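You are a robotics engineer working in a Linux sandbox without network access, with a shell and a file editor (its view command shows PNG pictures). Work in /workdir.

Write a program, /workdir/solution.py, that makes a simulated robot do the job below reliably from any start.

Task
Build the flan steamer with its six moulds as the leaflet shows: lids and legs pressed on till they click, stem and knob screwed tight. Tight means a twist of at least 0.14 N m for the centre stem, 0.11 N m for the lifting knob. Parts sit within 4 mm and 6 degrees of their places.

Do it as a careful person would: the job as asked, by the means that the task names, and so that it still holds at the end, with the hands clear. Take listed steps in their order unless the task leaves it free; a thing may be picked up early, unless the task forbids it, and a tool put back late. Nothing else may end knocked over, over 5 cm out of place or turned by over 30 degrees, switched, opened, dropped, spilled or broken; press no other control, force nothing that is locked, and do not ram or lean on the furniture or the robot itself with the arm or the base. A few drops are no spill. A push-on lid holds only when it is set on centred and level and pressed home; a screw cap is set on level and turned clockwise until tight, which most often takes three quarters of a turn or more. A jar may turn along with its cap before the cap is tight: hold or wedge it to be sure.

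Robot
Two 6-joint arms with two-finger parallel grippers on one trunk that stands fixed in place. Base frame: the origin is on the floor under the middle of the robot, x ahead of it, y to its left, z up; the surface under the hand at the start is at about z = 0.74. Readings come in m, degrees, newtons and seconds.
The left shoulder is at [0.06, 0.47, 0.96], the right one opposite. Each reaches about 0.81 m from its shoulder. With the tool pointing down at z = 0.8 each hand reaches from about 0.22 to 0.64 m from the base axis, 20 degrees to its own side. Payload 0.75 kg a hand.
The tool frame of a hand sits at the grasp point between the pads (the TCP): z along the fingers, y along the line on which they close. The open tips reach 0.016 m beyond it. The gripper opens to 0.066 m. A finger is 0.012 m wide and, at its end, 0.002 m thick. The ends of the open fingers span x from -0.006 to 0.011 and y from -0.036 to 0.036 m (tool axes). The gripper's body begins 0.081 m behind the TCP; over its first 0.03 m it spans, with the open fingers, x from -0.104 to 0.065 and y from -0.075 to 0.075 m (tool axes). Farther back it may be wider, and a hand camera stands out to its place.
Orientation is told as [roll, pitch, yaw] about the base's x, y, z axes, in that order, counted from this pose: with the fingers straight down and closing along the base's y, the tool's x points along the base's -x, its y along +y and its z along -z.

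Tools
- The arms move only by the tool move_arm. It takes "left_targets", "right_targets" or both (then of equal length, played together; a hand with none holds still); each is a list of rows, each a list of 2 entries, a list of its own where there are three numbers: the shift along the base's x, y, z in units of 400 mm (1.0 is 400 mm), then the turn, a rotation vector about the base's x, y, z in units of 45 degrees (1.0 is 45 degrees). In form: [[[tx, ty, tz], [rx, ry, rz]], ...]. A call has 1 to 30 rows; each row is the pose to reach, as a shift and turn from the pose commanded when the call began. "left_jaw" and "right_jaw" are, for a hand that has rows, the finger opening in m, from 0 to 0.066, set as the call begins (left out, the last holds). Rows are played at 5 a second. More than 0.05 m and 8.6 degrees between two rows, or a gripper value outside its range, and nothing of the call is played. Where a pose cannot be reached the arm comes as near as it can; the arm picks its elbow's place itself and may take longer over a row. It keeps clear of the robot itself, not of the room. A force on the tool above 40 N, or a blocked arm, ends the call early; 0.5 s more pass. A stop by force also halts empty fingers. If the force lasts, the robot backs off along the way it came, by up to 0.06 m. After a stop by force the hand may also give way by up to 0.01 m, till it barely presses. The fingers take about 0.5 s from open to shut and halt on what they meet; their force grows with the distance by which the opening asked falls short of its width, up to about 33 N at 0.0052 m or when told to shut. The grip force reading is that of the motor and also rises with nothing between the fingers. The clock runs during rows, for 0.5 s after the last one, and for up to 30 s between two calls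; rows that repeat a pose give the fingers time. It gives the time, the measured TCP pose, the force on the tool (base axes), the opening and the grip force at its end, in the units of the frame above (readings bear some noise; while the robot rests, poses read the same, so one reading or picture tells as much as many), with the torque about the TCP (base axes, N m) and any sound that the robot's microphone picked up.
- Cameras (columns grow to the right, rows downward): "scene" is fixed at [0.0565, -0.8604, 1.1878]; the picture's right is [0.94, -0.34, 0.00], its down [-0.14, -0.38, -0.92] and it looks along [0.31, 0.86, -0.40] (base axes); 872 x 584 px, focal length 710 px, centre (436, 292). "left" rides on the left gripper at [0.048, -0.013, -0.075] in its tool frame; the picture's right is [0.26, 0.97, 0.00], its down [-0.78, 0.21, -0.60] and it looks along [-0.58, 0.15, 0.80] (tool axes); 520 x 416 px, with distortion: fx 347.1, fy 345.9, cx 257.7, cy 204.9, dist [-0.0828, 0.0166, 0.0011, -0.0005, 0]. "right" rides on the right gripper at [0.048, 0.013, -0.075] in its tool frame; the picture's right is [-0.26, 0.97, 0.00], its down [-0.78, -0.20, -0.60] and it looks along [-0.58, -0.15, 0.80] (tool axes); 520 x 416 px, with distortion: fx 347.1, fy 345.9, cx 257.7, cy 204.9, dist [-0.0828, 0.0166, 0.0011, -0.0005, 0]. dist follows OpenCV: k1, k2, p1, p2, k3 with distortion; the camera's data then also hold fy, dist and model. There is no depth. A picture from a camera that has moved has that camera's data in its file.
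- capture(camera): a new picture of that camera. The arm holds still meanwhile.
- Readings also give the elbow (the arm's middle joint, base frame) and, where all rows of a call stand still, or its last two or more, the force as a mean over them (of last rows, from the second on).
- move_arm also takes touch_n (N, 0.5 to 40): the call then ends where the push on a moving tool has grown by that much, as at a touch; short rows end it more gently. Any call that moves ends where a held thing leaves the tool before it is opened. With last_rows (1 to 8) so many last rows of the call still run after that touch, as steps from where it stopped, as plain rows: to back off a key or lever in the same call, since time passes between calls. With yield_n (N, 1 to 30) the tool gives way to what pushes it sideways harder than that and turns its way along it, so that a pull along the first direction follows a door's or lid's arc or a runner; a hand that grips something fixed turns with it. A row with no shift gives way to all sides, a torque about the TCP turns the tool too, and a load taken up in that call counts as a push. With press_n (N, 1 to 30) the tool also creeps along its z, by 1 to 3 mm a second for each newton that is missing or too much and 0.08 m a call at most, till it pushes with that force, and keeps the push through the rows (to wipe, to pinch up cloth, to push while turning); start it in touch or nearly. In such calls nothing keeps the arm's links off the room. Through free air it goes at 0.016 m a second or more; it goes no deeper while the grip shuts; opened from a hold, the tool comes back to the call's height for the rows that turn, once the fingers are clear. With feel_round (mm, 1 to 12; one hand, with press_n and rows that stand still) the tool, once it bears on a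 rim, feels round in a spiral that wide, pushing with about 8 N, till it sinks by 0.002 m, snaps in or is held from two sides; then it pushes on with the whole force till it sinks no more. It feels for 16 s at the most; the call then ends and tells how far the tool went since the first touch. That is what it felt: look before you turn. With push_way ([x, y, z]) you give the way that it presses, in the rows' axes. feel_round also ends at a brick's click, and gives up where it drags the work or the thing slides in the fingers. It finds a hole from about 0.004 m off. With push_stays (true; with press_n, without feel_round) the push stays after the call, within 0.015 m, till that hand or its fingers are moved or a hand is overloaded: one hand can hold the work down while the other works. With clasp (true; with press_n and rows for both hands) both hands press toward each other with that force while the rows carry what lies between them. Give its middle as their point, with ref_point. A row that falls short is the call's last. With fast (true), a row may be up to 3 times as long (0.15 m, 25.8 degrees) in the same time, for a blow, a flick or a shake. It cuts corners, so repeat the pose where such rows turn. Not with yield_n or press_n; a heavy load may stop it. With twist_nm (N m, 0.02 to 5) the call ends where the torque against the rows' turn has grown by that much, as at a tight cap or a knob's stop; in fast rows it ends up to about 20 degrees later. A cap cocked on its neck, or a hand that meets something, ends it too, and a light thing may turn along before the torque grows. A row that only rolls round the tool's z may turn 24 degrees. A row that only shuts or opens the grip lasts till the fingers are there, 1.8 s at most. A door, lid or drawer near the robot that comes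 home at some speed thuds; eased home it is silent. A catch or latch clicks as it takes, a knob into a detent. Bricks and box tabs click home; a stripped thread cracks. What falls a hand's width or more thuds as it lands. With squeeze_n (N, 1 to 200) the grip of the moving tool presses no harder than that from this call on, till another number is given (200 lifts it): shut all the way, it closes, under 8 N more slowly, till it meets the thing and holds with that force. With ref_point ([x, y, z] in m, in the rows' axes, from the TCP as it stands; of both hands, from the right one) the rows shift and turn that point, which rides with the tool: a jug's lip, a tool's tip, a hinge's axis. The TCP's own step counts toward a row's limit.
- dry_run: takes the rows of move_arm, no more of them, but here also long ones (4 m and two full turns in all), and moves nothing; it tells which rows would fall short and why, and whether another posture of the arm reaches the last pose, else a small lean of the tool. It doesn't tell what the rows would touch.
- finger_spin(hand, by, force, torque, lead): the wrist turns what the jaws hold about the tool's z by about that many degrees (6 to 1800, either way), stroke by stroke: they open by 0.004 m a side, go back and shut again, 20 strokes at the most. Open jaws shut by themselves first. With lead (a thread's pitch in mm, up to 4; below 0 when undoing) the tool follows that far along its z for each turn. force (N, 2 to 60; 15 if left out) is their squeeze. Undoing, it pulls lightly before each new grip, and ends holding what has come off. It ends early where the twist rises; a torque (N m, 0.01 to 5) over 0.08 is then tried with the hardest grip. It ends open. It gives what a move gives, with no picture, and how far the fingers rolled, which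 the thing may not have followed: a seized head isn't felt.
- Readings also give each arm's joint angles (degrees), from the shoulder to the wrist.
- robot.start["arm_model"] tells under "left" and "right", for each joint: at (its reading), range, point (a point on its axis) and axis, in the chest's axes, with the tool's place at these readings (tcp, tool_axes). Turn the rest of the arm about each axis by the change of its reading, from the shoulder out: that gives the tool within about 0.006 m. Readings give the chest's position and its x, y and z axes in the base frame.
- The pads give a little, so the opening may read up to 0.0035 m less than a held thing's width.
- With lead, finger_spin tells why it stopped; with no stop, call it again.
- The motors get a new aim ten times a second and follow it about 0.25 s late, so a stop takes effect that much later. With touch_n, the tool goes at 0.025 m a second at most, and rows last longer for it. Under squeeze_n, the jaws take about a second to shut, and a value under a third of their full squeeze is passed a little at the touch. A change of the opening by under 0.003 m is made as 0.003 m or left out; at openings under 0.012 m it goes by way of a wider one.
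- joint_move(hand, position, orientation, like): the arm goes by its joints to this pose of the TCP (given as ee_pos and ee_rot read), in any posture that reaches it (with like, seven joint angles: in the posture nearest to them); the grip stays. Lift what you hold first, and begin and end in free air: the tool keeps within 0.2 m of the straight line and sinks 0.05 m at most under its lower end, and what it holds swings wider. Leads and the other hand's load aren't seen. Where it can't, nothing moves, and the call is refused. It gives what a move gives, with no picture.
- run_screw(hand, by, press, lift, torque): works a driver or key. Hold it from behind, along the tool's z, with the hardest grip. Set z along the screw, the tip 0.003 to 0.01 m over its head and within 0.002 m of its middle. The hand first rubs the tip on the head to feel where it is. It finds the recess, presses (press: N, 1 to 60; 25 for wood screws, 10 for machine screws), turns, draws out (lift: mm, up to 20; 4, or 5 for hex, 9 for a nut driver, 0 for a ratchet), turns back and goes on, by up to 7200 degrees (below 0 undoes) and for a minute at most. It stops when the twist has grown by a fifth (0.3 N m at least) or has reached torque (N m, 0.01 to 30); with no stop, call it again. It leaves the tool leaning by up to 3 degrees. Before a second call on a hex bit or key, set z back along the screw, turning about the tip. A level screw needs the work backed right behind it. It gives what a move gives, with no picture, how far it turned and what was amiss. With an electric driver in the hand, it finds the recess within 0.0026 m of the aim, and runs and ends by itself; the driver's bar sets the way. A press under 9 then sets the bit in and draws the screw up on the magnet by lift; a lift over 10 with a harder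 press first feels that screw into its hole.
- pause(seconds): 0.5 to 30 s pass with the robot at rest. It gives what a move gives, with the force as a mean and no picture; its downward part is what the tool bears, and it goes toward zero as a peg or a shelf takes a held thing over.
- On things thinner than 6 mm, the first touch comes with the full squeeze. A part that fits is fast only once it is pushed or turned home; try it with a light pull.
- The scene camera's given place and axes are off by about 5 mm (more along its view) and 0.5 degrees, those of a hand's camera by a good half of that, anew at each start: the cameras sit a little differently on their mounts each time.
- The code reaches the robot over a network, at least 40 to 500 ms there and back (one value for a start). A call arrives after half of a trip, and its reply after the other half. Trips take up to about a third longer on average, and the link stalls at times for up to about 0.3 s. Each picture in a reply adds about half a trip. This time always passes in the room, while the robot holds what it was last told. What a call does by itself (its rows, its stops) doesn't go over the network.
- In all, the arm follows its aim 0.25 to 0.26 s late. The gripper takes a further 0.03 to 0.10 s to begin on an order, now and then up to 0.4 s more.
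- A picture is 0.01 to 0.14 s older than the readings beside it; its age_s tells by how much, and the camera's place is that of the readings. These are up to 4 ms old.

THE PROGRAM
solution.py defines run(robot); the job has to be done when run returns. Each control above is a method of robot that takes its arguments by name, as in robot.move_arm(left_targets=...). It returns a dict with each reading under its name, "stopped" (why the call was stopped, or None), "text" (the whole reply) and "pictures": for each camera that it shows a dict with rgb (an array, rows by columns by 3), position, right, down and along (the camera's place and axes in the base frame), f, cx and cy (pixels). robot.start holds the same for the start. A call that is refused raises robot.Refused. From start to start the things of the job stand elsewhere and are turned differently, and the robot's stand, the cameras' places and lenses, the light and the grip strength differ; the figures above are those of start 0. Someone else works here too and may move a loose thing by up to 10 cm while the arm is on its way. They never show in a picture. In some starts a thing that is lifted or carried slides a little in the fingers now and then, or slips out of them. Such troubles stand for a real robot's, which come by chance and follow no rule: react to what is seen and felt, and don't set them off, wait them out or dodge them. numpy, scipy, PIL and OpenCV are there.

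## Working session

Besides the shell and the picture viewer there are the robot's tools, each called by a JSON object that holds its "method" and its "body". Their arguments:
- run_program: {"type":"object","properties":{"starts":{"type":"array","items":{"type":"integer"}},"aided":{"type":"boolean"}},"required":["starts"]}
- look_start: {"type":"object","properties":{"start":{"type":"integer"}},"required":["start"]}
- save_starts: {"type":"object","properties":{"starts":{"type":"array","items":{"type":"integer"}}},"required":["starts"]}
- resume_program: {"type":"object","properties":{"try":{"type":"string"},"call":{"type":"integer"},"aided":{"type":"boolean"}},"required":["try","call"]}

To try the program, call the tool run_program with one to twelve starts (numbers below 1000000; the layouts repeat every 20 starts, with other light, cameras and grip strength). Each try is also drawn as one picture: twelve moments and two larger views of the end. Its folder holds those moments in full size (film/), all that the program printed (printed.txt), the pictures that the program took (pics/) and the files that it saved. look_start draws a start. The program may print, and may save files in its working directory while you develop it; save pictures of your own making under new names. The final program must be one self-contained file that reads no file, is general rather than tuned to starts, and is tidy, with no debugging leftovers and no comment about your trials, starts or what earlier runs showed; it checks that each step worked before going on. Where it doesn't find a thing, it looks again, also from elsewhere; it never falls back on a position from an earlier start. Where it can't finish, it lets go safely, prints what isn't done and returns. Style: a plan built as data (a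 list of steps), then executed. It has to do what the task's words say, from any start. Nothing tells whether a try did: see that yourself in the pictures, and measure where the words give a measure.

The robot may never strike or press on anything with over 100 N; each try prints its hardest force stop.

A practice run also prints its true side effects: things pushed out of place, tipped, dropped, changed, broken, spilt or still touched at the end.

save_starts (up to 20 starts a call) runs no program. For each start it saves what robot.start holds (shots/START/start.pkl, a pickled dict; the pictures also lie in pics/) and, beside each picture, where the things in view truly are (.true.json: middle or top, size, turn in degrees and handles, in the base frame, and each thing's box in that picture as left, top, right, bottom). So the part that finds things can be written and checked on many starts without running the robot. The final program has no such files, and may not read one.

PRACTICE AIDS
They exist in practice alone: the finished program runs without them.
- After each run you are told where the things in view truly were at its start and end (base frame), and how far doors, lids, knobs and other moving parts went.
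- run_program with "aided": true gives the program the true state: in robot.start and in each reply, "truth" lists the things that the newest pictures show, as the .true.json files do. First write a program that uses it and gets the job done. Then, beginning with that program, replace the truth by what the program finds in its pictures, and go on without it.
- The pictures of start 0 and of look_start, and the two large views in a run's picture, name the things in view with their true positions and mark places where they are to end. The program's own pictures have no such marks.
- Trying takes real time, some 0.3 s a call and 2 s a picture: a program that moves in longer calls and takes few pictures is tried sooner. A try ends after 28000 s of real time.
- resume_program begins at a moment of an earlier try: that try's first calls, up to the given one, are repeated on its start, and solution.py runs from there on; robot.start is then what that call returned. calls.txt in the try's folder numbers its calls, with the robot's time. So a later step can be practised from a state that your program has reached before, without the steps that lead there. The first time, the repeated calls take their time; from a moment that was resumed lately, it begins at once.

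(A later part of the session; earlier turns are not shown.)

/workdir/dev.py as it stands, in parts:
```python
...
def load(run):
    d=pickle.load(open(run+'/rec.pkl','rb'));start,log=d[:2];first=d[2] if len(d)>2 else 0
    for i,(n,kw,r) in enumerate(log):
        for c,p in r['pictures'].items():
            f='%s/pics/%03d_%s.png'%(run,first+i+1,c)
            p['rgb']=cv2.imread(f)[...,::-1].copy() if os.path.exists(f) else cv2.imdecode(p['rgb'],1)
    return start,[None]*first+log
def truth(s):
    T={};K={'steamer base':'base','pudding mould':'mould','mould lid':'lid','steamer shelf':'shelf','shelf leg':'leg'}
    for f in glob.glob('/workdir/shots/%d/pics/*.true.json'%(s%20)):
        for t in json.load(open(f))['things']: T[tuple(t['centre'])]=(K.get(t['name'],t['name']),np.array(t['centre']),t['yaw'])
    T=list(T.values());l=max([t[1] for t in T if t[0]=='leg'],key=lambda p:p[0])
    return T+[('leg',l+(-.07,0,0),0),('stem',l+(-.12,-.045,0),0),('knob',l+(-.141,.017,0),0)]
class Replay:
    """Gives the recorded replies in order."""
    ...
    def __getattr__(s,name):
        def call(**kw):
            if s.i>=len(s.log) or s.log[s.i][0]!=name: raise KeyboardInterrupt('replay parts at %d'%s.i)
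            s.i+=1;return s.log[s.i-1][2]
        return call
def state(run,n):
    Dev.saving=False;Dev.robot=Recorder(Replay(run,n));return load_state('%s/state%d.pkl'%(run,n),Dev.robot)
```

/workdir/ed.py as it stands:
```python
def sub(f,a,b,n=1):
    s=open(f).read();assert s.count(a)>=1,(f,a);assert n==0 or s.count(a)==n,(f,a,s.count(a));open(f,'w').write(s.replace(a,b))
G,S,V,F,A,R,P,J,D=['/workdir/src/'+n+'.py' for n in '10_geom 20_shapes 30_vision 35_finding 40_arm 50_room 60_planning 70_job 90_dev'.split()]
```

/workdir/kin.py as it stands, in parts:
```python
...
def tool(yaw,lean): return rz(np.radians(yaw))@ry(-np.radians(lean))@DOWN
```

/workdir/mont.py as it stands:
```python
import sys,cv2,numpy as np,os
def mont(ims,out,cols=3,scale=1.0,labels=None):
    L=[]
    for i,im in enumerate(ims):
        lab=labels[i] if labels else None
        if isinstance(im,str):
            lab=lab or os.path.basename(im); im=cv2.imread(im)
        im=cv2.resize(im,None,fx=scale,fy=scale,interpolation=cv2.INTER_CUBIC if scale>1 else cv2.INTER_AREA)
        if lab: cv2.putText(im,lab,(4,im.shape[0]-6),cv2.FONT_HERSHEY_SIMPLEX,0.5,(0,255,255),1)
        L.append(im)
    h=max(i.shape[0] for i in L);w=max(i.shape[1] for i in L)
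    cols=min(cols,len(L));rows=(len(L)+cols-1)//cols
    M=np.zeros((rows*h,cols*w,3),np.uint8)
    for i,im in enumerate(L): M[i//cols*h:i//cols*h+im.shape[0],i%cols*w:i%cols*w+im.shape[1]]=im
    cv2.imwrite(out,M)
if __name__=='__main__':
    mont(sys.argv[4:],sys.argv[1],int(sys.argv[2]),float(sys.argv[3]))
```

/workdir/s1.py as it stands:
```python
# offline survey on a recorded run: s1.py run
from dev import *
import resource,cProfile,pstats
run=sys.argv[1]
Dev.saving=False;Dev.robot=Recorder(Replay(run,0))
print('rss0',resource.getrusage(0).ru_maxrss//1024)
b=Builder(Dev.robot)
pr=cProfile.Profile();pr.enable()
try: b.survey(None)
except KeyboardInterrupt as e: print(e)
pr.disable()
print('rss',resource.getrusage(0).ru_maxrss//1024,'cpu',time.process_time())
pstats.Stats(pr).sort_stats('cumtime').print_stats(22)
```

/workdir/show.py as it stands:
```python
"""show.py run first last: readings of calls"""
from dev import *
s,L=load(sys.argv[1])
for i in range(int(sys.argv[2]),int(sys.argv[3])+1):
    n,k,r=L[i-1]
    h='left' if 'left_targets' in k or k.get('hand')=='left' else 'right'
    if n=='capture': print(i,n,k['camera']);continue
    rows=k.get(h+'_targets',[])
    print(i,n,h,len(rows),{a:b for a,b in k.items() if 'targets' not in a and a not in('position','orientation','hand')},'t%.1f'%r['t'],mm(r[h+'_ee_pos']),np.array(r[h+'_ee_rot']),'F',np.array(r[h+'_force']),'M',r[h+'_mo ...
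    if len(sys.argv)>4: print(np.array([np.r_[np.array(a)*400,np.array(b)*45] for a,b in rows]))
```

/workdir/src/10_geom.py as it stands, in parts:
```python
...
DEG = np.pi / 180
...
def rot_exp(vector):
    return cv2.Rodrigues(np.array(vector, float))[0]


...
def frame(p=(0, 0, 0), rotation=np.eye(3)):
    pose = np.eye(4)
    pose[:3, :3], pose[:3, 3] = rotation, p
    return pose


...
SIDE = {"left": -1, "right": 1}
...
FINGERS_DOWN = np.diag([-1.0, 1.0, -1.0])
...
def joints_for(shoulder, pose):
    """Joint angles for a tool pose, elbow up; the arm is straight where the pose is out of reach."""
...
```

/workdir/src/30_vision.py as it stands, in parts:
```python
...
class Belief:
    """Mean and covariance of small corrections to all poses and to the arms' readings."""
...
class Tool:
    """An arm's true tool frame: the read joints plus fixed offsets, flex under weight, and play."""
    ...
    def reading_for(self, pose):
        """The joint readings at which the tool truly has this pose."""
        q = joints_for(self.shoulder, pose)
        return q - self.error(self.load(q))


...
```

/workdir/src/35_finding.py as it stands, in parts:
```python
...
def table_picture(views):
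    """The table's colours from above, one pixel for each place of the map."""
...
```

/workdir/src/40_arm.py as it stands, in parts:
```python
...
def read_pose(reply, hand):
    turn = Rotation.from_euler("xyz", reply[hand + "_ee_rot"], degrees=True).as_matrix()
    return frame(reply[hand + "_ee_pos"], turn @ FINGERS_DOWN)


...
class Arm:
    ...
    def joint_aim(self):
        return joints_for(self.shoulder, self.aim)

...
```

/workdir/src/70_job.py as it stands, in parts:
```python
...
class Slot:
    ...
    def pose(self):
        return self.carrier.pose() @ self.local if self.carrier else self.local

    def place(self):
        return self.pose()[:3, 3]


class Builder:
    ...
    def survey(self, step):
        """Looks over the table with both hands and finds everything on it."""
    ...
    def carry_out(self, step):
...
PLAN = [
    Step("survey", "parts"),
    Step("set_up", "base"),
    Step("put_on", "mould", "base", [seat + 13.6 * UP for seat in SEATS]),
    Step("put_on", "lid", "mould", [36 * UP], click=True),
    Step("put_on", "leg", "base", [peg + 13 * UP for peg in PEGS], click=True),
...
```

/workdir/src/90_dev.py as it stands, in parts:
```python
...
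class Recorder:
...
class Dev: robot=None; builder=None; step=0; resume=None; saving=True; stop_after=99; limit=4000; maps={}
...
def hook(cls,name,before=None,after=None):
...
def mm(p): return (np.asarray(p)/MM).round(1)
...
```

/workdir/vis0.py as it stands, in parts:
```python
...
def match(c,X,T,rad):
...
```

```bash
cd /workdir; python - <<'E'
from ed import *
sub('dev.py',"""    for i,(n,kw,r) in enumerate(log):
        for c,p in r['pictures'].items():
            f='%s/pics/%03d_%s.png'%(run,first+i+1,c)
            p['rgb']=cv2.imread(f)[...,::-1].copy() if os.path.exists(f) else cv2.imdecode(p['rgb'],1)
    return start,[None]*first+log""","""    files=sorted((f for f in glob.glob(run+'/pics/*.png') if not os.path.basename(f).startswith('000')),key=lambda f:int(os.path.basename(f).split('_')[0]))
    pics=[p for n,kw,r in log for p in r['pictures'].values()]
    for i,p in enumerate(pics): p['file']=files[i] if len(files)==len(pics) else None
    return start,[None]*first+log
def unpack(r):
    return {**r,'pictures':{c:{**p,'rgb':cv2.imread(p['file'])[...,::-1].copy() if p['file'] else cv2.imdecode(p['rgb'],1)} for c,p in r['pictures'].items()}}""")
sub('dev.py',"return s.log[s.i-1][2]","return unpack(s.log[s.i-1][2])")
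E
python s1.py runs/027_start0 2>&1 | cut -c1-150 | grep -v "^$" | head -50
```

```text
rss0 104
    base [419 -40]
    shelf [ 451 -261]
    lid [ 286 -405] [ 284 -221] [ 285 -313] [270 244] [269 153] [294 336]
    mould [371 245] [639 351] [470 245] [470 156] [371 156] [338 426]
    stem [ 388 -424]
    knob [ 365 -362]
    leg [ 437 -379] [ 507 -378] [ 473 -422]
    lost [] leaflet [627. -16.] 2 0.21
rss 469 cpu 75.341345545
         23890397 function calls (23754379 primitive calls) in 66.571 seconds
   Ordered by: cumulative time
   List reduced from 435 to 22 due to restriction <22>
   ncalls  tottime  percall  cumtime  percall filename:lineno(function)
     17/1    0.003    0.000   66.571   66.571 /workdir/src/90_dev.py:55(g)
        1    0.002    0.002   66.566   66.566 /workdir/src/70_job.py:137(survey)
       23    0.000    0.000   59.131    2.571 /workdir/src/70_job.py:110(locate)
       23    0.002    0.000   59.120    2.570 /workdir/src/50_room.py:105(locate)
        7    0.002    0.000   49.215    7.031 /workdir/src/50_room.py:88(candidates)
        7    0.023    0.003   48.522    6.932 /workdir/src/35_finding.py:39(score_map)
       97    2.832    0.029   48.433    0.499 /workdir/src/35_finding.py:12(evidence)
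      323    0.014    0.000   14.697    0.046 /workdir/src/30_vision.py:321(fit_outlines)
    25271   14.095    0.001   14.171    0.001 /workdir/src/30_vision.py:250(balanced)
      321    0.001    0.000   13.839    0.043 /workdir/src/30_vision.py:312(fit)
    23718    3.052    0.000   13.252    0.001 /workdir/src/20_shapes.py:31(edges)
    51321    0.361    0.000   12.149    0.000 /workdir/src/30_vision.py:3(sample)
    25003    3.644    0.000   11.720    0.000 /workdir/src/30_vision.py:66(agreement)
       20    0.001    0.000    9.765    0.488 /workdir/src/50_room.py:98(try_at)
    51321    9.653    0.000    9.653    0.000 {remap}
      520    0.069    0.000    8.525    0.016 /workdir/src/30_vision.py:265(refine)
   150022    1.649    0.000    5.087    0.000 /workdir/src/20_shapes.py:35(add_line)
      104    0.099    0.001    5.060    0.049 /workdir/src/30_vision.py:289(search)
     1708    1.907    0.001    4.656    0.003 /workdir/src/30_vision.py:281(best_shift)
    76644    2.995    0.000    4.166    0.000 /workdir/src/30_vision.py:41(project)
   510599    0.424    0.000    3.788    0.000 /workdir/src/10_geom.py:70(norm)
```

```bash
cd /workdir; cat > s2.py <<'E'
from dev import *
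run=sys.argv[1]
Dev.saving=False;Dev.robot=Recorder(Replay(run,0))
b=Builder(Dev.robot)
ims=[]
def rt(r,room,views):
    im=table_picture(views)[...,::-1].astype(np.uint8).copy()
    im[np.abs(room.in_tray)<.003]=(0,0,255)
    ims.append(im[::-1,::-1])
    cv2.imwrite('tmp/a.png',np.vstack(ims))
    if len(ims)==2: raise KeyboardInterrupt
hook(Room,'read_table',after=rt)
hook(Room,'try_at',after=lambda r,room,part,pose,views,a:print(part.kind,mm(pose[:3,3]),mm(part.place()),'%.2f'%r))
try: b.survey(None)
except KeyboardInterrupt as e: print(e)
print([t for t in truth(int(run.split('start')[1])) if t[0] in('base','shelf')])
E
python s2.py runs/027_start8
```

```text
base [634. 178. 740.] [634. 178. 740.] 0.16
base [672. 196. 740.] [672. 196. 740.] 0.23
base [668. 278. 740.] [668. 278. 740.] 0.23
base [678. 266. 740.] [678. 266. 740.] 0.22
base [650. 186. 740.] [650. 186. 740.] 0.22
base [674. 212. 740.] [674. 212. 740.] 0.16
base [660. 208. 740.] [660. 208. 740.] 0.18
base [670. 262. 740.] [670. 262. 740.] 0.15
base [674. 246. 740.] [674. 246. 740.] 0.13
base [672. 218. 740.] [672. 218. 740.] 0.14
base [664. 276. 740.] [664. 276. 740.] 0.13
base [680. 232. 740.] [680. 232. 740.] 0.12
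base [558. -78. 740.] [558. -78. 740.] 0.21
base [ 604. -108.  740.] [ 604. -108.  740.] 0.20
base [542. -76. 740.] [542. -76. 740.] 0.18
base [594. -96. 740.] [594. -96. 740.] 0.22
base [ 602. -146.  740.] [ 602. -146.  740.] 0.17
base [572. -84. 740.] [572. -84. 740.] 0.18
base [558. -82. 740.] [561.3 -68.3 740. ] 0.44
base [544. -76. 740.] [544. -76. 740.] 0.39
base [572. -88. 740.] [577.2 -68.8 740. ] 0.48
base [ 286. -304.  740.] [ 286. -304.  740.] 0.14
base [ 286. -320.  740.] [ 286. -320.  740.] 0.07
base [ 288. -254.  740.] [ 288. -254.  740.] 0.09
base [ 292. -136.  740.] [ 292. -136.  740.] 0.13
base [ 292. -152.  740.] [ 292. -152.  740.] 0.14
base [296. -88. 740.] [296. -88. 740.] 0.09
base [ 608. -142.  740.] [ 554.5 -161.4  740. ] 0.63
base [ 594. -122.  740.] [ 594. -122.  740.] 0.36
base [582. -96. 740.] [ 533.8 -119.   740. ] 0.55
base [ 608. -142.  740.] [ 554.5 -161.4  740. ] 0.63

[('base', array([0.5, 0.1, 0.8]), -86.0), ('shelf', array([ 0.5, -0.2,  0.8]), -90.0)]
```

View /workdir/tmp/a.png

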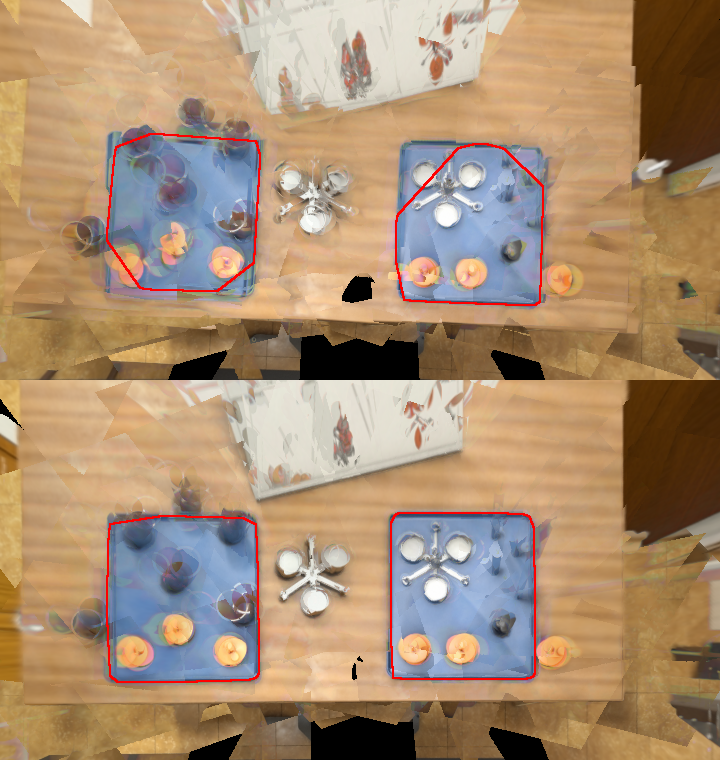

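```bash
cd /workdir; awk '/===== put_on knob/{f=1} f' runs/027_start4/log.txt | head -62 | cut -c1-120; echo; awk '/===== put_on knob/{f=1} f' runs/027_start18/log.txt | head -12 | cut -c1-120
```

```text
 583  973s ===== put_on knob cpu 175
 583  973s take knob right [ 608.2 -431.6  740.7] yaw 90 lean -0
 586  979s    sight knob 1 s3.0 0.80 [ 607.8 -432.7  741.5]
 588  981s    sight knob 1 s0.7 0.79 [ 608.2 -433.   741.5]
 588  981s   settled [-0.7 -0.4 -0.1] q [  4  53  61   2  65 -83]
 589  983s   closed 38.5
 590  984s  insert [357.3 -29.  899.3] yaw 89 lean -0
 592  989s    sight knob 1 s0.1 0.70 [ 2.4  0.3 28.2]
 592  989s    sight base 18 s2.0 0.74 [356.9 -28.4 738.1]
 594  992s    sight knob 1 s0.1 0.71 [ 2.3  0.3 28.2]
 594  992s    sight base 18 s2.0 0.77 [357.6 -28.4 738.1]
 595  994s   settled [-0.7  0.2  0.4] q [56 39 53  2 87  6]
 598  997s    sight knob 1 s0.1 0.69 [ 2.4  0.3 28.2]
 598  997s    sight base 18 s2.0 0.75 [357.5 -28.3 738. ]
 603 1004s   settled [-0.1  0.4 -1.4] q [56 40 53  2 87  6]
 606 1007s    sight knob 1 s0.1 0.72 [ 2.3  0.4 28.2]
 606 1007s    sight base 18 s2.0 0.77 [357.4 -28.4 738.1]
 611 1014s   settled [-0.4  0.4 -0.9] q [56 39 53  2 87  6]
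 614 1017s    sight knob 1 s0.1 0.72 [ 2.3  0.4 28.2]
 614 1017s    sight base 18 s2.0 0.76 [357.5 -28.3 738. ]
 615 1019s   settled [-0.2  0.6  0.9] q [56 40 52  2 88  6]
 618 1022s    sight knob 1 s0.1 0.72 [ 2.3  0.4 28.2]
 618 1022s    sight base 18 s2.0 0.76 [357.4 -28.3 738. ]
 624 1030s   settled [ 1.2 -0.2  0.1] q [56 40 52  2 87  6]
 627 1033s    sight knob 1 s0.1 0.73 [ 2.3  0.4 28.2]
 627 1033s    sight base 18 s2.0 0.79 [357.6 -28.6 738. ]
 627 1033s   settled [ 0.  -0.   0.4] q [56 40 52  2 88  6]
put_on knob: the knob does not go in
 629 1038s  insert [357.5 -28.4 899.2] yaw 52 lean -0
 631 1040s    sight knob 1 s0.1 0.71 [ 2.3  0.4 28.2]
 631 1040s    sight base 18 s2.0 0.70 [355.3 -32.2 737.9]
 633 1042s    sight knob 1 s0.1 0.70 [ 2.3  0.4 28.2]
 633 1042s    sight base 18 s2.0 0.72 [355.7 -33.2 737.8]
 636 1047s   settled [-0.1  0.  -0.2] q [56 38 55  2 86  6]
 637 1049s   in [-0.1  0.6  7.2] tilt 0.2 push 14.8
 641 1053s    sight base 18 s2.0 0.76 [355.7 -33.1 737.8]
 641 1053s    sight knob 1 s0.0 0.75 [ -0.3   0.8 154.1]
 641 1053s   seated [-0.8 -0.1  1.6]
 641 1053s ===== tighten knob cpu 185
 643 1059s    sight base 18 s2.0 0.80 [354.6 -33.2 738. ]
 643 1059s    sight knob 1 s0.4 0.77 [  1.1  -0.  154. ]
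 644 1061s    roll 0 q6 -130 twist -0.01 push 2 z 974.7
 647 1065s   settled [-0.5 -0.4 -0.8] q [  56   38   58    2   84 -129]
 648 1066s   closed 38.5
 649 1067s    bear 9 push 10.7 z 934.7
 650 1075s    roll 289 q6 159 twist 0.07 push 15 z 933.6
 653 1077s    sight base 18 s2.0 0.70 [355.2 -34.4 738.1]
 653 1077s    sight knob 1 s0.4 0.76 [  1.2   0.8 153. ]
 654 1082s    roll -315 q6 -155 twist -0.02 push -1 z 934.2
 655 1083s   settled [-0.3 -0.2 -0.3] q [  56   38   58    2   85 -155]
 656 1084s   closed 38.5
 657 1086s    bear 9 push 18.7 z 934.0
 658 1093s    roll 315 q6 159 twist 0.04 push 15 z 933.0
 661 1095s    sight base 18 s2.0 0.73 [354.9 -35.5 738.1]
 661 1095s    sight knob 1 s0.4 0.76 [  1.3   0.9 152.3]
 662 1100s    roll -315 q6 -155 twist -0.01 push 0 z 933.0
 662 1100s   settled [ 0.6 -0.3 -0.5] q [  56   38   58    2   84 -155]
 663 1102s   closed 38.5
 664 1103s    bear 9 push 18.5 z 932.9
 665 1110s    roll 315 q6 159 twist 0.02 push 10 z 931.9
 668 1113s    sight base 18 s2.0 0.75 [354.5 -36.5 738.1]
 668 1113s    sight knob 1 s0.4 0.76 [  1.4   0.9 151.5]

 528  982s ===== put_on knob cpu 165
 528  982s take knob right [ 462.1 -375.6  740.2] yaw 84 lean 16
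 532  991s    sight knob 1 s3.0 0.60 [ 460.9 -377.1  741.1]
 534  994s    sight knob 1 s0.7 0.68 [ 460.9 -377.4  741.2]
 534  994s   settled [ 0.5 -0.   1.1] q [  4  30 110  27  42 -95]
 535  996s   closed 38.4
 536  998s  insert [401.2  47.  901.1] yaw 82 lean 16
put_on knob: the knob cannot be put in as it is held
 537 1000s  insert [401.2  47.  901.1] yaw 82 lean 16
put_on knob: the knob cannot be put in as it is held
 538 1002s  insert [401.2  47.  901.1] yaw 82 lean 17
put_on knob: the knob cannot be put in as it is held
```

```bash
cd /workdir; cat > st.py <<'E'
import sys,glob,re,collections,numpy as np
np.set_printoptions(precision=1,suppress=True,linewidth=190)
S=collections.defaultdict(list)
num=lambda s:[float(x) for x in re.findall(r'-?\d+\.?\d*',s)]
for f in glob.glob('runs/%s_start*/log.txt'%sys.argv[1]):
    k=None;ns=0;last=None
    for l in open(f):
        m=re.match(r' *\d+ +\d+s (.*)',l)
        if not m:
            if 'heard' in l and last is not None: S[k,'snap'].append(last); 
            continue
        t=m.group(1).strip()
        if t.startswith('====='): k=t.split()[2]
        elif t.startswith('insert'): ns=0
        elif t.startswith('settled'): ns+=1
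        elif t.startswith('in ['): S[k,'in xyz tilt push tries'].append(num(t)+[ns])
        elif t.startswith('seated'): S[k,'seated'].append(num(t))
        elif t.startswith('closed'): S[k,'closed'].append(num(t))
        elif t.startswith('bear'): last=num(t)[:2]
        elif t.startswith('sight') and 'None' not in t:
            w=t.split();S['sight '+w[1],w[3]].append([100*float(w[4])])
for k in sorted(S):
    a=np.array(S[k]);print(*k,len(a),'min',a.min(0),'med',np.median(a,0),'max',a.max(0))
E
python st.py 027
```

```text
base closed 10 min [4.9] med [5.] max [5.1]
knob closed 73 min [38.3] med [38.5] max [38.6]
knob in xyz tilt push tries 9 min [-1.4 -1.1  5.9  0.1  1.9  1. ] med [-0.5 -0.3  6.6  0.3 11.8  2. ] max [-0.   0.6  7.2  0.4 14.8  6. ]
knob seated 9 min [-1.1 -1.   0.8] med [-0.6  0.   1.2] max [0.3 0.5 1.6]
leg closed 46 min [4.3] med [12.3] max [12.6]
leg in xyz tilt push tries 30 min [-0.6 -0.8  0.5  0.  -2.9  1. ] med [0.3 0.5 1.9 0.2 5.7 1. ] max [ 3.   1.8  5.4  0.8 11.1  6. ]
leg snap 30 min [ 6.  10.7] med [15.  18.3] max [24.  28.5]
lid closed 60 min [15.7] med [16.2] max [16.6]
lid in xyz tilt push tries 63 min [-0.9 -5.7  0.1  0.   0.   1. ] med [ 0.2 -0.2  1.1  0.2  6.9  1. ] max [ 3.7  1.4  3.7  0.8 16.5  5. ]
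lid snap 58 min [6.  6.4] med [12.  17.4] max [21. 27.]
mould closed 60 min [50.] med [51.8] max [52.8]
mould in xyz tilt push tries 60 min [-1.1 -2.5 -2.1  0.  -3.9  1. ] med [ 0.2 -0.5 -0.4  0.2  2.7  1. ] max [ 2.2  1.   2.4  0.8 11.   1. ]
mould seated 60 min [-0.8 -0.5 -1.1] med [ 0.1  0.1 -0.4] max [0.5 0.5 0.1]
shelf closed 10 min [21.] med [21.1] max [21.6]
shelf in xyz tilt push tries 10 min [-1.  -0.3  0.2  0.1 -1.   1. ] med [-0.1  0.3  0.5  0.3  8.8  1. ] max [ 0.8  1.1  1.2  0.4 11.6  2. ]
shelf seated 10 min [-0.7 -0.4  0.3] med [0.1 0.2 0.6] max [0.5 0.8 1. ]
sight base s0.1 10 min [19.] med [74.] max [81.]
sight base s0.7 14 min [17.] med [80.5] max [85.]
sight base s2.0 651 min [41.] med [79.] max [91.]
sight base s20.0 2 min [33.] med [37.] max [41.]
sight base s3.0 30 min [25.] med [84.] max [91.]
sight base s7.0 2 min [38.] med [42.5] max [47.]
sight knob s0.0 9 min [70.] med [78.] max [87.]
sight knob s0.1 39 min [62.] med [69.] max [75.]
sight knob s0.4 63 min [70.] med [77.] max [87.]
sight knob s0.7 10 min [66.] med [73.] max [82.]
sight knob s3.0 19 min [60.] med [75.] max [88.]
sight leg s0.1 68 min [12.] med [72.] max [86.]
sight leg s0.7 30 min [64.] med [79.] max [89.]
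sight leg s3.0 47 min [-18.] med [76.] max [89.]
sight lid s0.1 152 min [17.] med [73.] max [83.]
sight lid s0.7 60 min [77.] med [84.] max [90.]
sight lid s3.0 82 min [3.] med [83.] max [99.]
sight mould s0.0 60 min [78.] med [91.5] max [96.]
sight mould s0.1 120 min [73.] med [84.] max [92.]
sight mould s0.7 60 min [71.] med [86.] max [98.]
sight mould s3.0 76 min [9.] med [95.] max [100.]
sight shelf s0.0 10 min [76.] med [80.5] max [85.]
sight shelf s0.1 23 min [75.] med [78.] max [86.]
sight shelf s0.7 10 min [80.] med [83.5] max [88.]
sight shelf s3.0 10 min [84.] med [86.5] max [89.]
sight stem s0.0 10 min [59.] med [70.5] max [84.]
sight stem s0.1 33 min [37.] med [63.] max [76.]
sight stem s0.4 50 min [51.] med [66.] max [79.]
sight stem s0.7 10 min [70.] med [76.] max [83.]
sight stem s3.0 13 min [12.] med [83.] max [87.]
stem closed 60 min [22.2] med [22.4] max [22.9]
stem in xyz tilt push tries 10 min [-0.9 -1.7  2.8  0.1  3.1  2. ] med [0.1 0.1 3.7 0.3 9.6 2. ] max [ 1.5  1.3  4.3  0.5 13.4  4. ]
stem seated 10 min [-0.3  0.  -0.5] med [0.1 0.2 0.3] max [0.3 0.6 0.7]
```

```bash
cd /workdir; grep -n -B26 -m1 "did not click" runs/027_start14/log.txt | cut -c1-130; grep -A22 -m1 "did not click" runs/027_start14/log.txt | cut -c1-130
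```

```text
96- 170  314s    bear 15 push 19.2 z 819.6
97-  #171 move_arm   heard: snap
98- 171  315s    bear 18 push 19.8 z 818.8
99- 175  321s take lid right [ 323.6 -304.1  744.1] yaw 30 lean -0
100- 177  324s    sight lid 1 s3.0 0.81 [ 323.5 -304.5  744. ]
101- 179  327s    sight lid 1 s0.7 0.85 [ 323.5 -304.4  743.9]
102- 181  330s   settled [ 0.2 -0.8  0.1] q [ 33  19 128  -2  34  -2]
103- 182  331s   closed 16.5
104- 183  332s  insert [336.9  28.8 788.4] yaw 30 lean -0
105- 185  337s    sight lid 1 s0.1 0.79 [ 2.6  0.2 29.6]
106- 185  337s    sight base 6 s2.0 0.85 [305.9 -13.1 739.6]
107- 187  339s    sight lid 1 s0.1 0.76 [ 2.6  0.2 29.6]
108- 187  339s    sight base 6 s2.0 0.77 [305.9 -13.3 739.7]
109- 189  342s   settled [-0.6  0.2 -0.9] q [62 55 46 -3 80  3]
110- 190  344s   in [ 3.7 -0.1  3.5] tilt 0.5 push 11.5
111- 191  345s    bear 6 push 11.6 z 821.4
112- 192  346s    bear 9 push 14.3 z 821.0
113- 193  347s    bear 12 push 15.3 z 820.5
114- 194  348s    bear 15 push 15.5 z 820.3
115- 195  348s    bear 18 push 24.8 z 820.3
116- 196  350s    bear 21 push 27.4 z 820.2
117- 197  350s    bear 24 push 29.4 z 820.2
118- 198  352s    bear 27 push 30.1 z 820.1
119- 199  352s    bear 30 push 31.7 z 820.0
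120-  #200 move_arm STOP stopped in row 2 (right hand): the force on the tool passed its limit at 40 N (the readings are from afte
121- 201  354s    bear 33 push -1.4 z 822.3
122:put_on lid: the lid did not click
put_on lid: the lid did not click
 203  358s  insert [336.5  28.4 788.8] yaw 54 lean 1
 205  360s    sight lid 1 s0.1 0.35 [ 2.6  0.2 29.6]
 205  360s    sight lid 1 s3.0 0.45 [ 2.6  0.2 29.6]
 205  360s    sight base 6 s2.0 0.80 [305.6 -13.8 739.5]
 207  363s    sight lid 1 s0.1 0.38 [ 2.6  0.2 29.6]
 207  363s    sight lid 1 s3.0 0.43 [ 2.6  0.2 29.6]
 207  363s    sight base 6 s2.0 0.80 [305.7 -13.5 739.6]
 211  369s   settled [ 0.5 -0.3 -0. ] q [62 55 46 -3 80  3]
 212  371s   in [ 0.9 -1.6  2.7] tilt 0.6 push 8.8
 213  372s    bear 6 push 15.4 z 819.0
 214  373s    bear 9 push 14.6 z 818.9
 215  374s    bear 12 push 17.2 z 818.6
 216  375s    bear 15 push 15.0 z 818.7
 217  376s    bear 18 push 23.6 z 818.5
 218  377s    bear 21 push 23.4 z 818.5
 219  378s    bear 24 push 30.2 z 818.3
 220  379s    bear 27 push 31.4 z 818.3
 221  380s    bear 30 push 34.5 z 818.2
  #222 move_arm STOP stopped in row 2 (right hand): the force on the tool passed its limit at 40 N (the readings are from after th
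 223  381s    bear 33 push -1.5 z 818.6
put_on lid: the lid did not click
 225  384s  insert [336.1  28.2 788.8] yaw 55 lean 1
```

```bash
cd /workdir; r=runs/027_start14; python mont.py tmp/a.png 2 1.3 $r/v0185.jpg $r/v0187.jpg $r/v0205.jpg $r/v0207.jpg; python show.py $r 187 193 | cut -c1-200;  grep -A28 "^ 225 " $r/log.txt | cut -c1-130
```

```text
187 capture right
188 move_arm right 3 {} t340.6 [335.3  29.6 826.8] [-2.6  1.  59.6] F [ 4.5  8.6 -2.7] M [0.22, -0.01, -0.01] w16.5 q [62 55 46 -3 80  3]
189 move_arm right 3 {} t341.8 [335.5  31.1 827. ] [-2.6  0.8 59.6] F [ -6.8 -12.7   0.6] M [-0.07, 0.0, 0.03] w16.5 q [62 55 45 -3 80  3]
190 move_arm right 6 {} t343.6 [339.7  30.5 822.4] [-2.4  0.3 59.2] F [ 2.9  3.5 11.5] M [-0.15, 0.34, 0.01] w16.2 q [62 55 46 -2 79  3]
191 move_arm right 2 {} t344.6 [340.   30.4 821.8] [-2.4  0.2 59.2] F [ 1.6  2.1 11.6] M [0.12, 0.22, -0.03] w16.5 q [62 55 46 -2 79  3]
192 move_arm right 2 {} t345.6 [340.1  30.1 821.4] [-2.2  0.3 59.2] F [ 3.2  5.1 14.3] M [-0.08, 0.31, -0.02] w16.5 q [62 55 46 -2 79  3]
193 move_arm right 2 {} t346.6 [340.4  30.  820.9] [-2.1  0.3 59.2] F [ 0.1  0.6 15.3] M [0.19, 0.22, -0.04] w16.5 q [61 55 46 -2 79  3]
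 225  384s  insert [336.1  28.2 788.8] yaw 55 lean 1
 227  386s    sight lid 1 s0.1 0.17 [ 2.6  0.2 29.6]
 227  386s    sight lid 1 s3.0 0.77 [-0.1 -0.  26.4]
 227  386s    sight base 6 s2.0 0.78 [305.8 -13.3 739.7]
 229  389s    sight lid 1 s0.1 0.79 [-0.  -0.1 26.3]
 229  389s    sight base 6 s2.0 0.89 [305.7 -13.1 739.7]
 235  397s   settled [-1.3 -1.4 -3.2] q [ 62  68  21  -1 100   3]
 238  400s    sight lid 1 s0.1 0.77 [-0.1  0.  26.3]
 238  400s    sight base 6 s2.0 0.83 [305.8 -14.  739.8]
 244  408s   settled [-0.7  0.  -3.6] q [ 61  70  19  -1 101   3]
 247  411s    sight lid 1 s0.1 0.76 [-0.3  0.1 26.3]
 247  411s    sight base 6 s2.0 0.91 [305.8 -13.  739.8]
 253  418s   settled [ 2.9 -1.8 -2.4] q [ 61  69  19  -2 101   3]
 256  421s    sight lid 1 s0.1 0.75 [-0.4  0.2 26.2]
 256  421s    sight base 6 s2.0 0.89 [305.9 -13.  739.8]
 262  429s   settled [-2.  -4.4 -3.5] q [ 61  71  17  -1 102   3]
 265  432s    sight lid 1 s0.1 0.67 [-0.5  0.3 26.2]
 265  432s    sight base 6 s2.0 0.90 [305.9 -13.1 739.9]
 271  440s   settled [-2.8 -5.6 -8. ] q [ 61  70  19  -2 102   3]
 272  441s   in [-0.7 -5.7  0.8] tilt 0.8 push 8.2
 273  442s    bear 6 push 16.2 z 815.7
  #274 move_arm   heard: snap
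 274  443s    bear 9 push 19.5 z 814.6
 278  449s ===== put_on leg cpu 133
 278  449s take leg right [ 474.9 -373.   743.9] yaw 45 lean -8
 281  455s    sight leg 1 s3.0 0.63 [ 474.9 -373.7  743.9]
 281  455s    sight leg 1 s3.0 0.70 [ 509.2 -417.5  744. ]
 283  457s    sight leg 1 s0.7 0.64 [ 475.  -373.7  743.8]
 289  465s   settled [ 7.5  1.5 -5.1] q [ 16  34  91  -7  63 -32]
```

View /workdir/tmp/a.png

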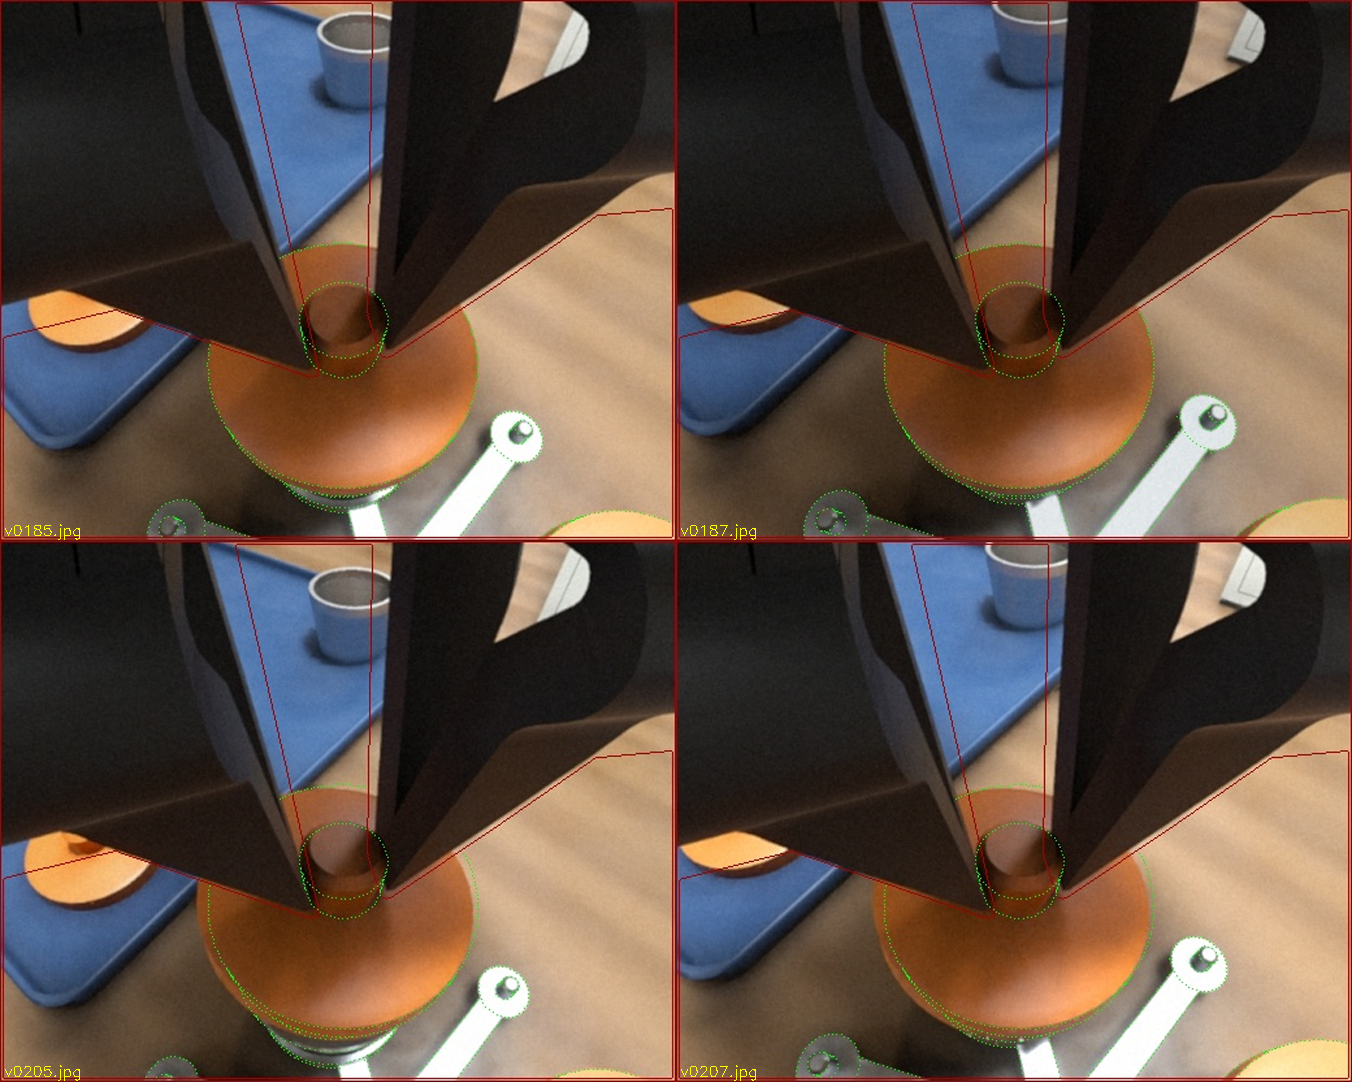

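```bash
cd /workdir; cat > k3.py <<'E'
# k3.py run state last [first]: replays from a state and prints joint aim - reading
from dev import *
np.set_printoptions(precision=2,suppress=True,linewidth=200)
run,n,last=sys.argv[1],int(sys.argv[2]),int(sys.argv[3]);first=int(sys.argv[4]) if len(sys.argv)>4 else n
b=state(run,n)
def after(r,a,poses,**k):
    if Dev.robot.n>last: raise KeyboardInterrupt
    if Dev.robot.n>=first: print(Dev.robot.n,len(poses),'aim',a.joint_aim()/DEG,'lag',(a.joint_aim()-a.tool.q)/DEG,'p',mm(a.pose()[:3,3]),file=sys.stderr)
hook(Arm,'send',after=after)
def fol(a,poses,*k,**kw):
    if Dev.robot.n>=first-1: print('   want',a.tool.reading_for(poses[-1])/DEG,'step',(a.tool.reading_for(poses[-1])-a.tool.q)/DEG,mm(poses[-1][:3,3]),'trim',(a.lead_trim/DEG).round(1).tolist(),file=sys.stderr)
hook(Arm,'follow',fol)
with contextlib.redirect_stdout(None):
    try: b.carry_out(PLAN[Dev.step])
    except KeyboardInterrupt as e: print(e,file=sys.stderr)
E
ls runs/027_start14/state1[67]*; python k3.py runs/027_start14 175 192 184
```

```text
runs/027_start14/state175.pkl   want [61.94 54.11 44.06 -2.38 82.55  2.66] step [ 29.27  39.26 -83.39  -0.67  43.91   5.36] [338.6  31.2 845.6] trim [[-0.3, 0.0, 0.3, 0.2, -0.3, -0.0], [-0.1, 0.1, 0.1, -0.2, -0.1, -0.1]]
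184 19 aim [61.97 53.89 44.2  -2.39 82.11  2.77] lag [-0.13 -0.21 -0.75 -0.01  0.24 -0.17] p [336.6  30.8 841.2]
   want [62.05 55.05 45.51 -2.61 80.32  3.01] step [-0.01  0.83  0.81 -0.23 -1.67  0.12] [338.1  30.8 828.2] trim [[-0.3, 0.0, 0.3, 0.2, -0.2, -0.0], [-0.2, 0.1, -0.0, -0.2, -0.1, -0.2]]
186 4 aim [61.96 54.84 45.55 -2.6  79.98  3.01] lag [-0.13 -0.38 -0.29 -0.2   0.02  0.1 ] p [336.9  30.8 824.9]
   want [62.06 55.02 45.72 -2.65 80.12  3.02] step [ 0.01 -0.25  0.03 -0.26  0.06  0.13] [338.1  30.6 827.4] trim [[-0.3, 0.0, 0.3, 0.2, -0.2, -0.0], [-0.2, 0.1, -0.0, -0.2, -0.1, -0.2]]
188 3 aim [61.97 51.94 45.75 -2.64 80.22  3.02] lag [-0.08 -2.98 -0.37 -0.05  0.15  0.13] p [337.3  29.4 826.3]
   want [62.06 55.02 45.72 -2.65 80.12  3.02] step [ 0.01  0.1  -0.41 -0.06  0.05  0.12] [338.1  30.6 827.4] trim [[-0.3, 0.0, 0.3, 0.2, -0.2, -0.0], [-0.2, 0.1, -0.0, -0.2, -0.1, -0.1]]
189 3 aim [62.02 54.81 44.84 -2.66 80.22  3.07] lag [-0.08 -0.34 -0.81 -0.06  0.1   0.12] p [337.6  30.9 826.5]
   want [62.06 55.61 46.32 -2.65 78.92  3.03] step [-0.04  0.46  0.67 -0.05 -1.2   0.08] [338.1  30.6 818.4] trim [[-0.3, 0.0, 0.3, 0.2, -0.2, -0.0], [-0.2, 0.1, -0.0, -0.2, -0.1, -0.1]]
190 6 aim [61.6  55.4  46.36 -2.67 78.59  3.11] lag [-0.04  0.05  0.22 -0.24 -0.34  0.2 ] p [341.8  30.2 822. ]
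191 2 aim [61.4  55.83 46.53 -2.42 78.79  2.85] lag [-0.22  0.53  0.16  0.02  0.14 -0.05] p [342.1  30.1 821.4]
192 2 aim [61.37 56.12 46.92 -2.42 78.52  2.83] lag [-0.15  0.76  0.6  -0.19 -0.2   0.07] p [342.2  29.9 821. ]
```

```bash
cd /workdir; cat > k4.py <<'E'
# collects joint aims and readings of all calls of a run -> tmp/lags.pkl
from dev import *
out=[]
for run in sorted(glob.glob('runs/%s_start*'%sys.argv[1])):
    if not os.path.exists(run+'/rec.pkl'): continue
    start,log=load(run);aim={};sh={h:np.array(start['arm_model'][h]['point'][1])+start['chest position'] for h in SIDE};q={}
    for h in SIDE: aim[h]=read_pose(start,h);q[h]=joints_for(sh[h],aim[h])
    T=Tool(Belief(),sh['left'])
    for i,(n,kw,r) in enumerate(log):
        if n=='joint_move':
            h=kw['hand'];aim[h]=frame(kw['position'],Rotation.from_euler('xyz',kw['orientation'],degrees=True).as_matrix()@FINGERS_DOWN);q[h]=joints_for(sh[h],read_pose(r,h))
        if n!='move_arm': continue
        h='left' if 'left_targets' in kw else 'right'
        P=[aim[h]]+[frame(aim[h][:3,3]+.4*np.array(t),rot_exp(np.array(w)*45*DEG)@aim[h][:3,:3]) for t,w in kw[h+'_targets']]
        A=np.array([joints_for(sh[h],p) for p in P]);aim[h]=P[-1];q1=joints_for(sh[h],read_pose(r,h));T.shoulder=sh[h]
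        if not r['stopped']: out.append(dict(run=int(run.split('start')[1]),h=h,i=i+1,A=A/DEG,q0=q[h]/DEG,q1=q1/DEG,w=r[h+'_grip_width'],F=r[h+'_force'],z=r[h+'_ee_pos'][2],load=T.load(q1),ja=r[h+'_joint angles'],jaw=kw.get(h+'_jaw')))
        q[h]=q1
pickle.dump(out,open('tmp/lags.pkl','wb'));print(len(out))
E
python k4.py 027; cat > k5.py <<'E'
import pickle,numpy as np
np.set_printoptions(precision=2,suppress=True,linewidth=200)
D=pickle.load(open('tmp/lags.pkl','rb'))
for j in (0,3,4,5):
  for lo,hi in ((.08,.5),(.5,3),(3,300)):
    s='J%d step %.1f-%.0f:'%(j+1,lo,hi)
    for sg in (-1,1):
        L=np.array([d['A'][-1,j]-d['q1'][j] for d in D if lo<sg*(d['q1'][j]-d['q0'][j])<hi and np.abs(d['A'][-1]-d['A'][-2]).max()<1e-6 and d['F'][2]<6 and (sg*np.diff(d['A'][-8:,j])>-.01).all()])
        s+='  %+d n%4d'%(sg,len(L))+' '+str(np.percentile(L,[5,25,50,75,95]) if len(L) else '')
    print(s)
for run in sorted({d['run'] for d in D}):
    print(run,*[np.array([np.median([d['A'][-1,j]-d['q1'][j] for d in D if d['run']==run and d['h']==h and .1<sg*(d['q1'][j]-d['q0'][j]) and d['F'][2]<6]) for j in (0,3,4) for sg in (-1,1)]) for h in ('left','right')])
E
python k5.py
```

```text
5483
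J1 step 0.1-0:  -1 n 408 [-0.28 -0.18 -0.11 -0.03  0.1 ]  +1 n 389 [-0.07  0.04  0.11  0.19  0.32]
J1 step 0.5-3:  -1 n  28 [-0.33 -0.24 -0.14 -0.03  0.1 ]  +1 n  34 [-0.05  0.06  0.1   0.23  0.42]
J1 step 3.0-300:  -1 n 316 [-0.44 -0.24 -0.13 -0.04  0.17]  +1 n 319 [-0.11  0.04  0.14  0.25  0.52]
J4 step 0.1-0:  -1 n 618 [-0.26 -0.09  0.02  0.1   0.23]  +1 n 577 [-0.22 -0.09 -0.01  0.08  0.25]
J4 step 0.5-3:  -1 n 176 [-0.33 -0.14  0.02  0.14  0.35]  +1 n 174 [-0.32 -0.09  0.03  0.12  0.26]
J4 step 3.0-300:  -1 n  79 [-0.29 -0.19 -0.08  0.01  0.17]  +1 n  62 [-0.32 -0.01  0.09  0.18  0.6 ]
J5 step 0.1-0:  -1 n 373 [-0.53 -0.21 -0.06  0.11  0.37]  +1 n 396 [-0.43 -0.15  0.05  0.22  0.51]
J5 step 0.5-3:  -1 n 352 [-0.69 -0.35 -0.15  0.05  0.39]  +1 n 248 [-0.5  -0.14  0.09  0.3   0.65]
J5 step 3.0-300:  -1 n 425 [-0.69 -0.38 -0.19 -0.    0.3 ]  +1 n 507 [-0.26  0.02  0.2   0.38  0.68]
J6 step 0.1-0:  -1 n 509 [-0.36 -0.16 -0.05  0.06  0.27]  +1 n 460 [-0.28 -0.08  0.07  0.21  0.41]
J6 step 0.5-3:  -1 n 152 [-0.53 -0.19 -0.05  0.1   0.44]  +1 n 140 [-0.6  -0.2  -0.07  0.14  0.45]
J6 step 3.0-300:  -1 n 310 [-0.55 -0.29 -0.15  0.01  0.29]  +1 n 272 [-0.29  0.01  0.17  0.31  0.56]
0 [-0.13  0.11 -0.04 -0.08 -0.21  0.04] [-0.11  0.06  0.07  0.03  0.    0.15]
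2 [-0.16  0.11 -0.01  0.09 -0.11 -0.03] [-0.15  0.11  0.04  0.02 -0.22  0.08]
3 [-0.04  0.12  0.01  0.03 -0.05  0.08] [-0.11  0.13  0.05 -0.02 -0.18  0.14]
4 [-0.1   0.16  0.08  0.06 -0.33 -0.19] [-0.1   0.04  0.03  0.02 -0.09  0.03]
6 [-0.11  0.14  0.01  0.06 -0.25  0.04] [-0.07  0.15  0.03  0.02 -0.19 -0.1 ]
8 [-0.09  0.15 -0.06  0.05 -0.25  0.2 ] [-0.15  0.1  -0.09  0.03 -0.04  0.11]
12 [-0.02  0.21 -0.11 -0.18 -0.18 -0.08] [-0.13  0.09  0.06 -0.02 -0.08  0.12]
14 [-0.11  0.16  0.02  0.04 -0.01  0.17] [-0.14  0.14  0.01 -0.01 -0.14  0.11]
16 [-0.1   0.08  0.04 -0.06 -0.07  0.2 ] [-0.13  0.1   0.07  0.01 -0.08  0.02]
17 [-0.03  0.24 -0.06 -0.1  -0.13  0.12] [-0.12  0.11 -0.08 -0.02 -0.19  0.04]
18 [-0.11  0.09  0.02 -0.06 -0.15  0.01] [-0.2   0.11 -0.   -0.01 -0.05 -0.  ]
```

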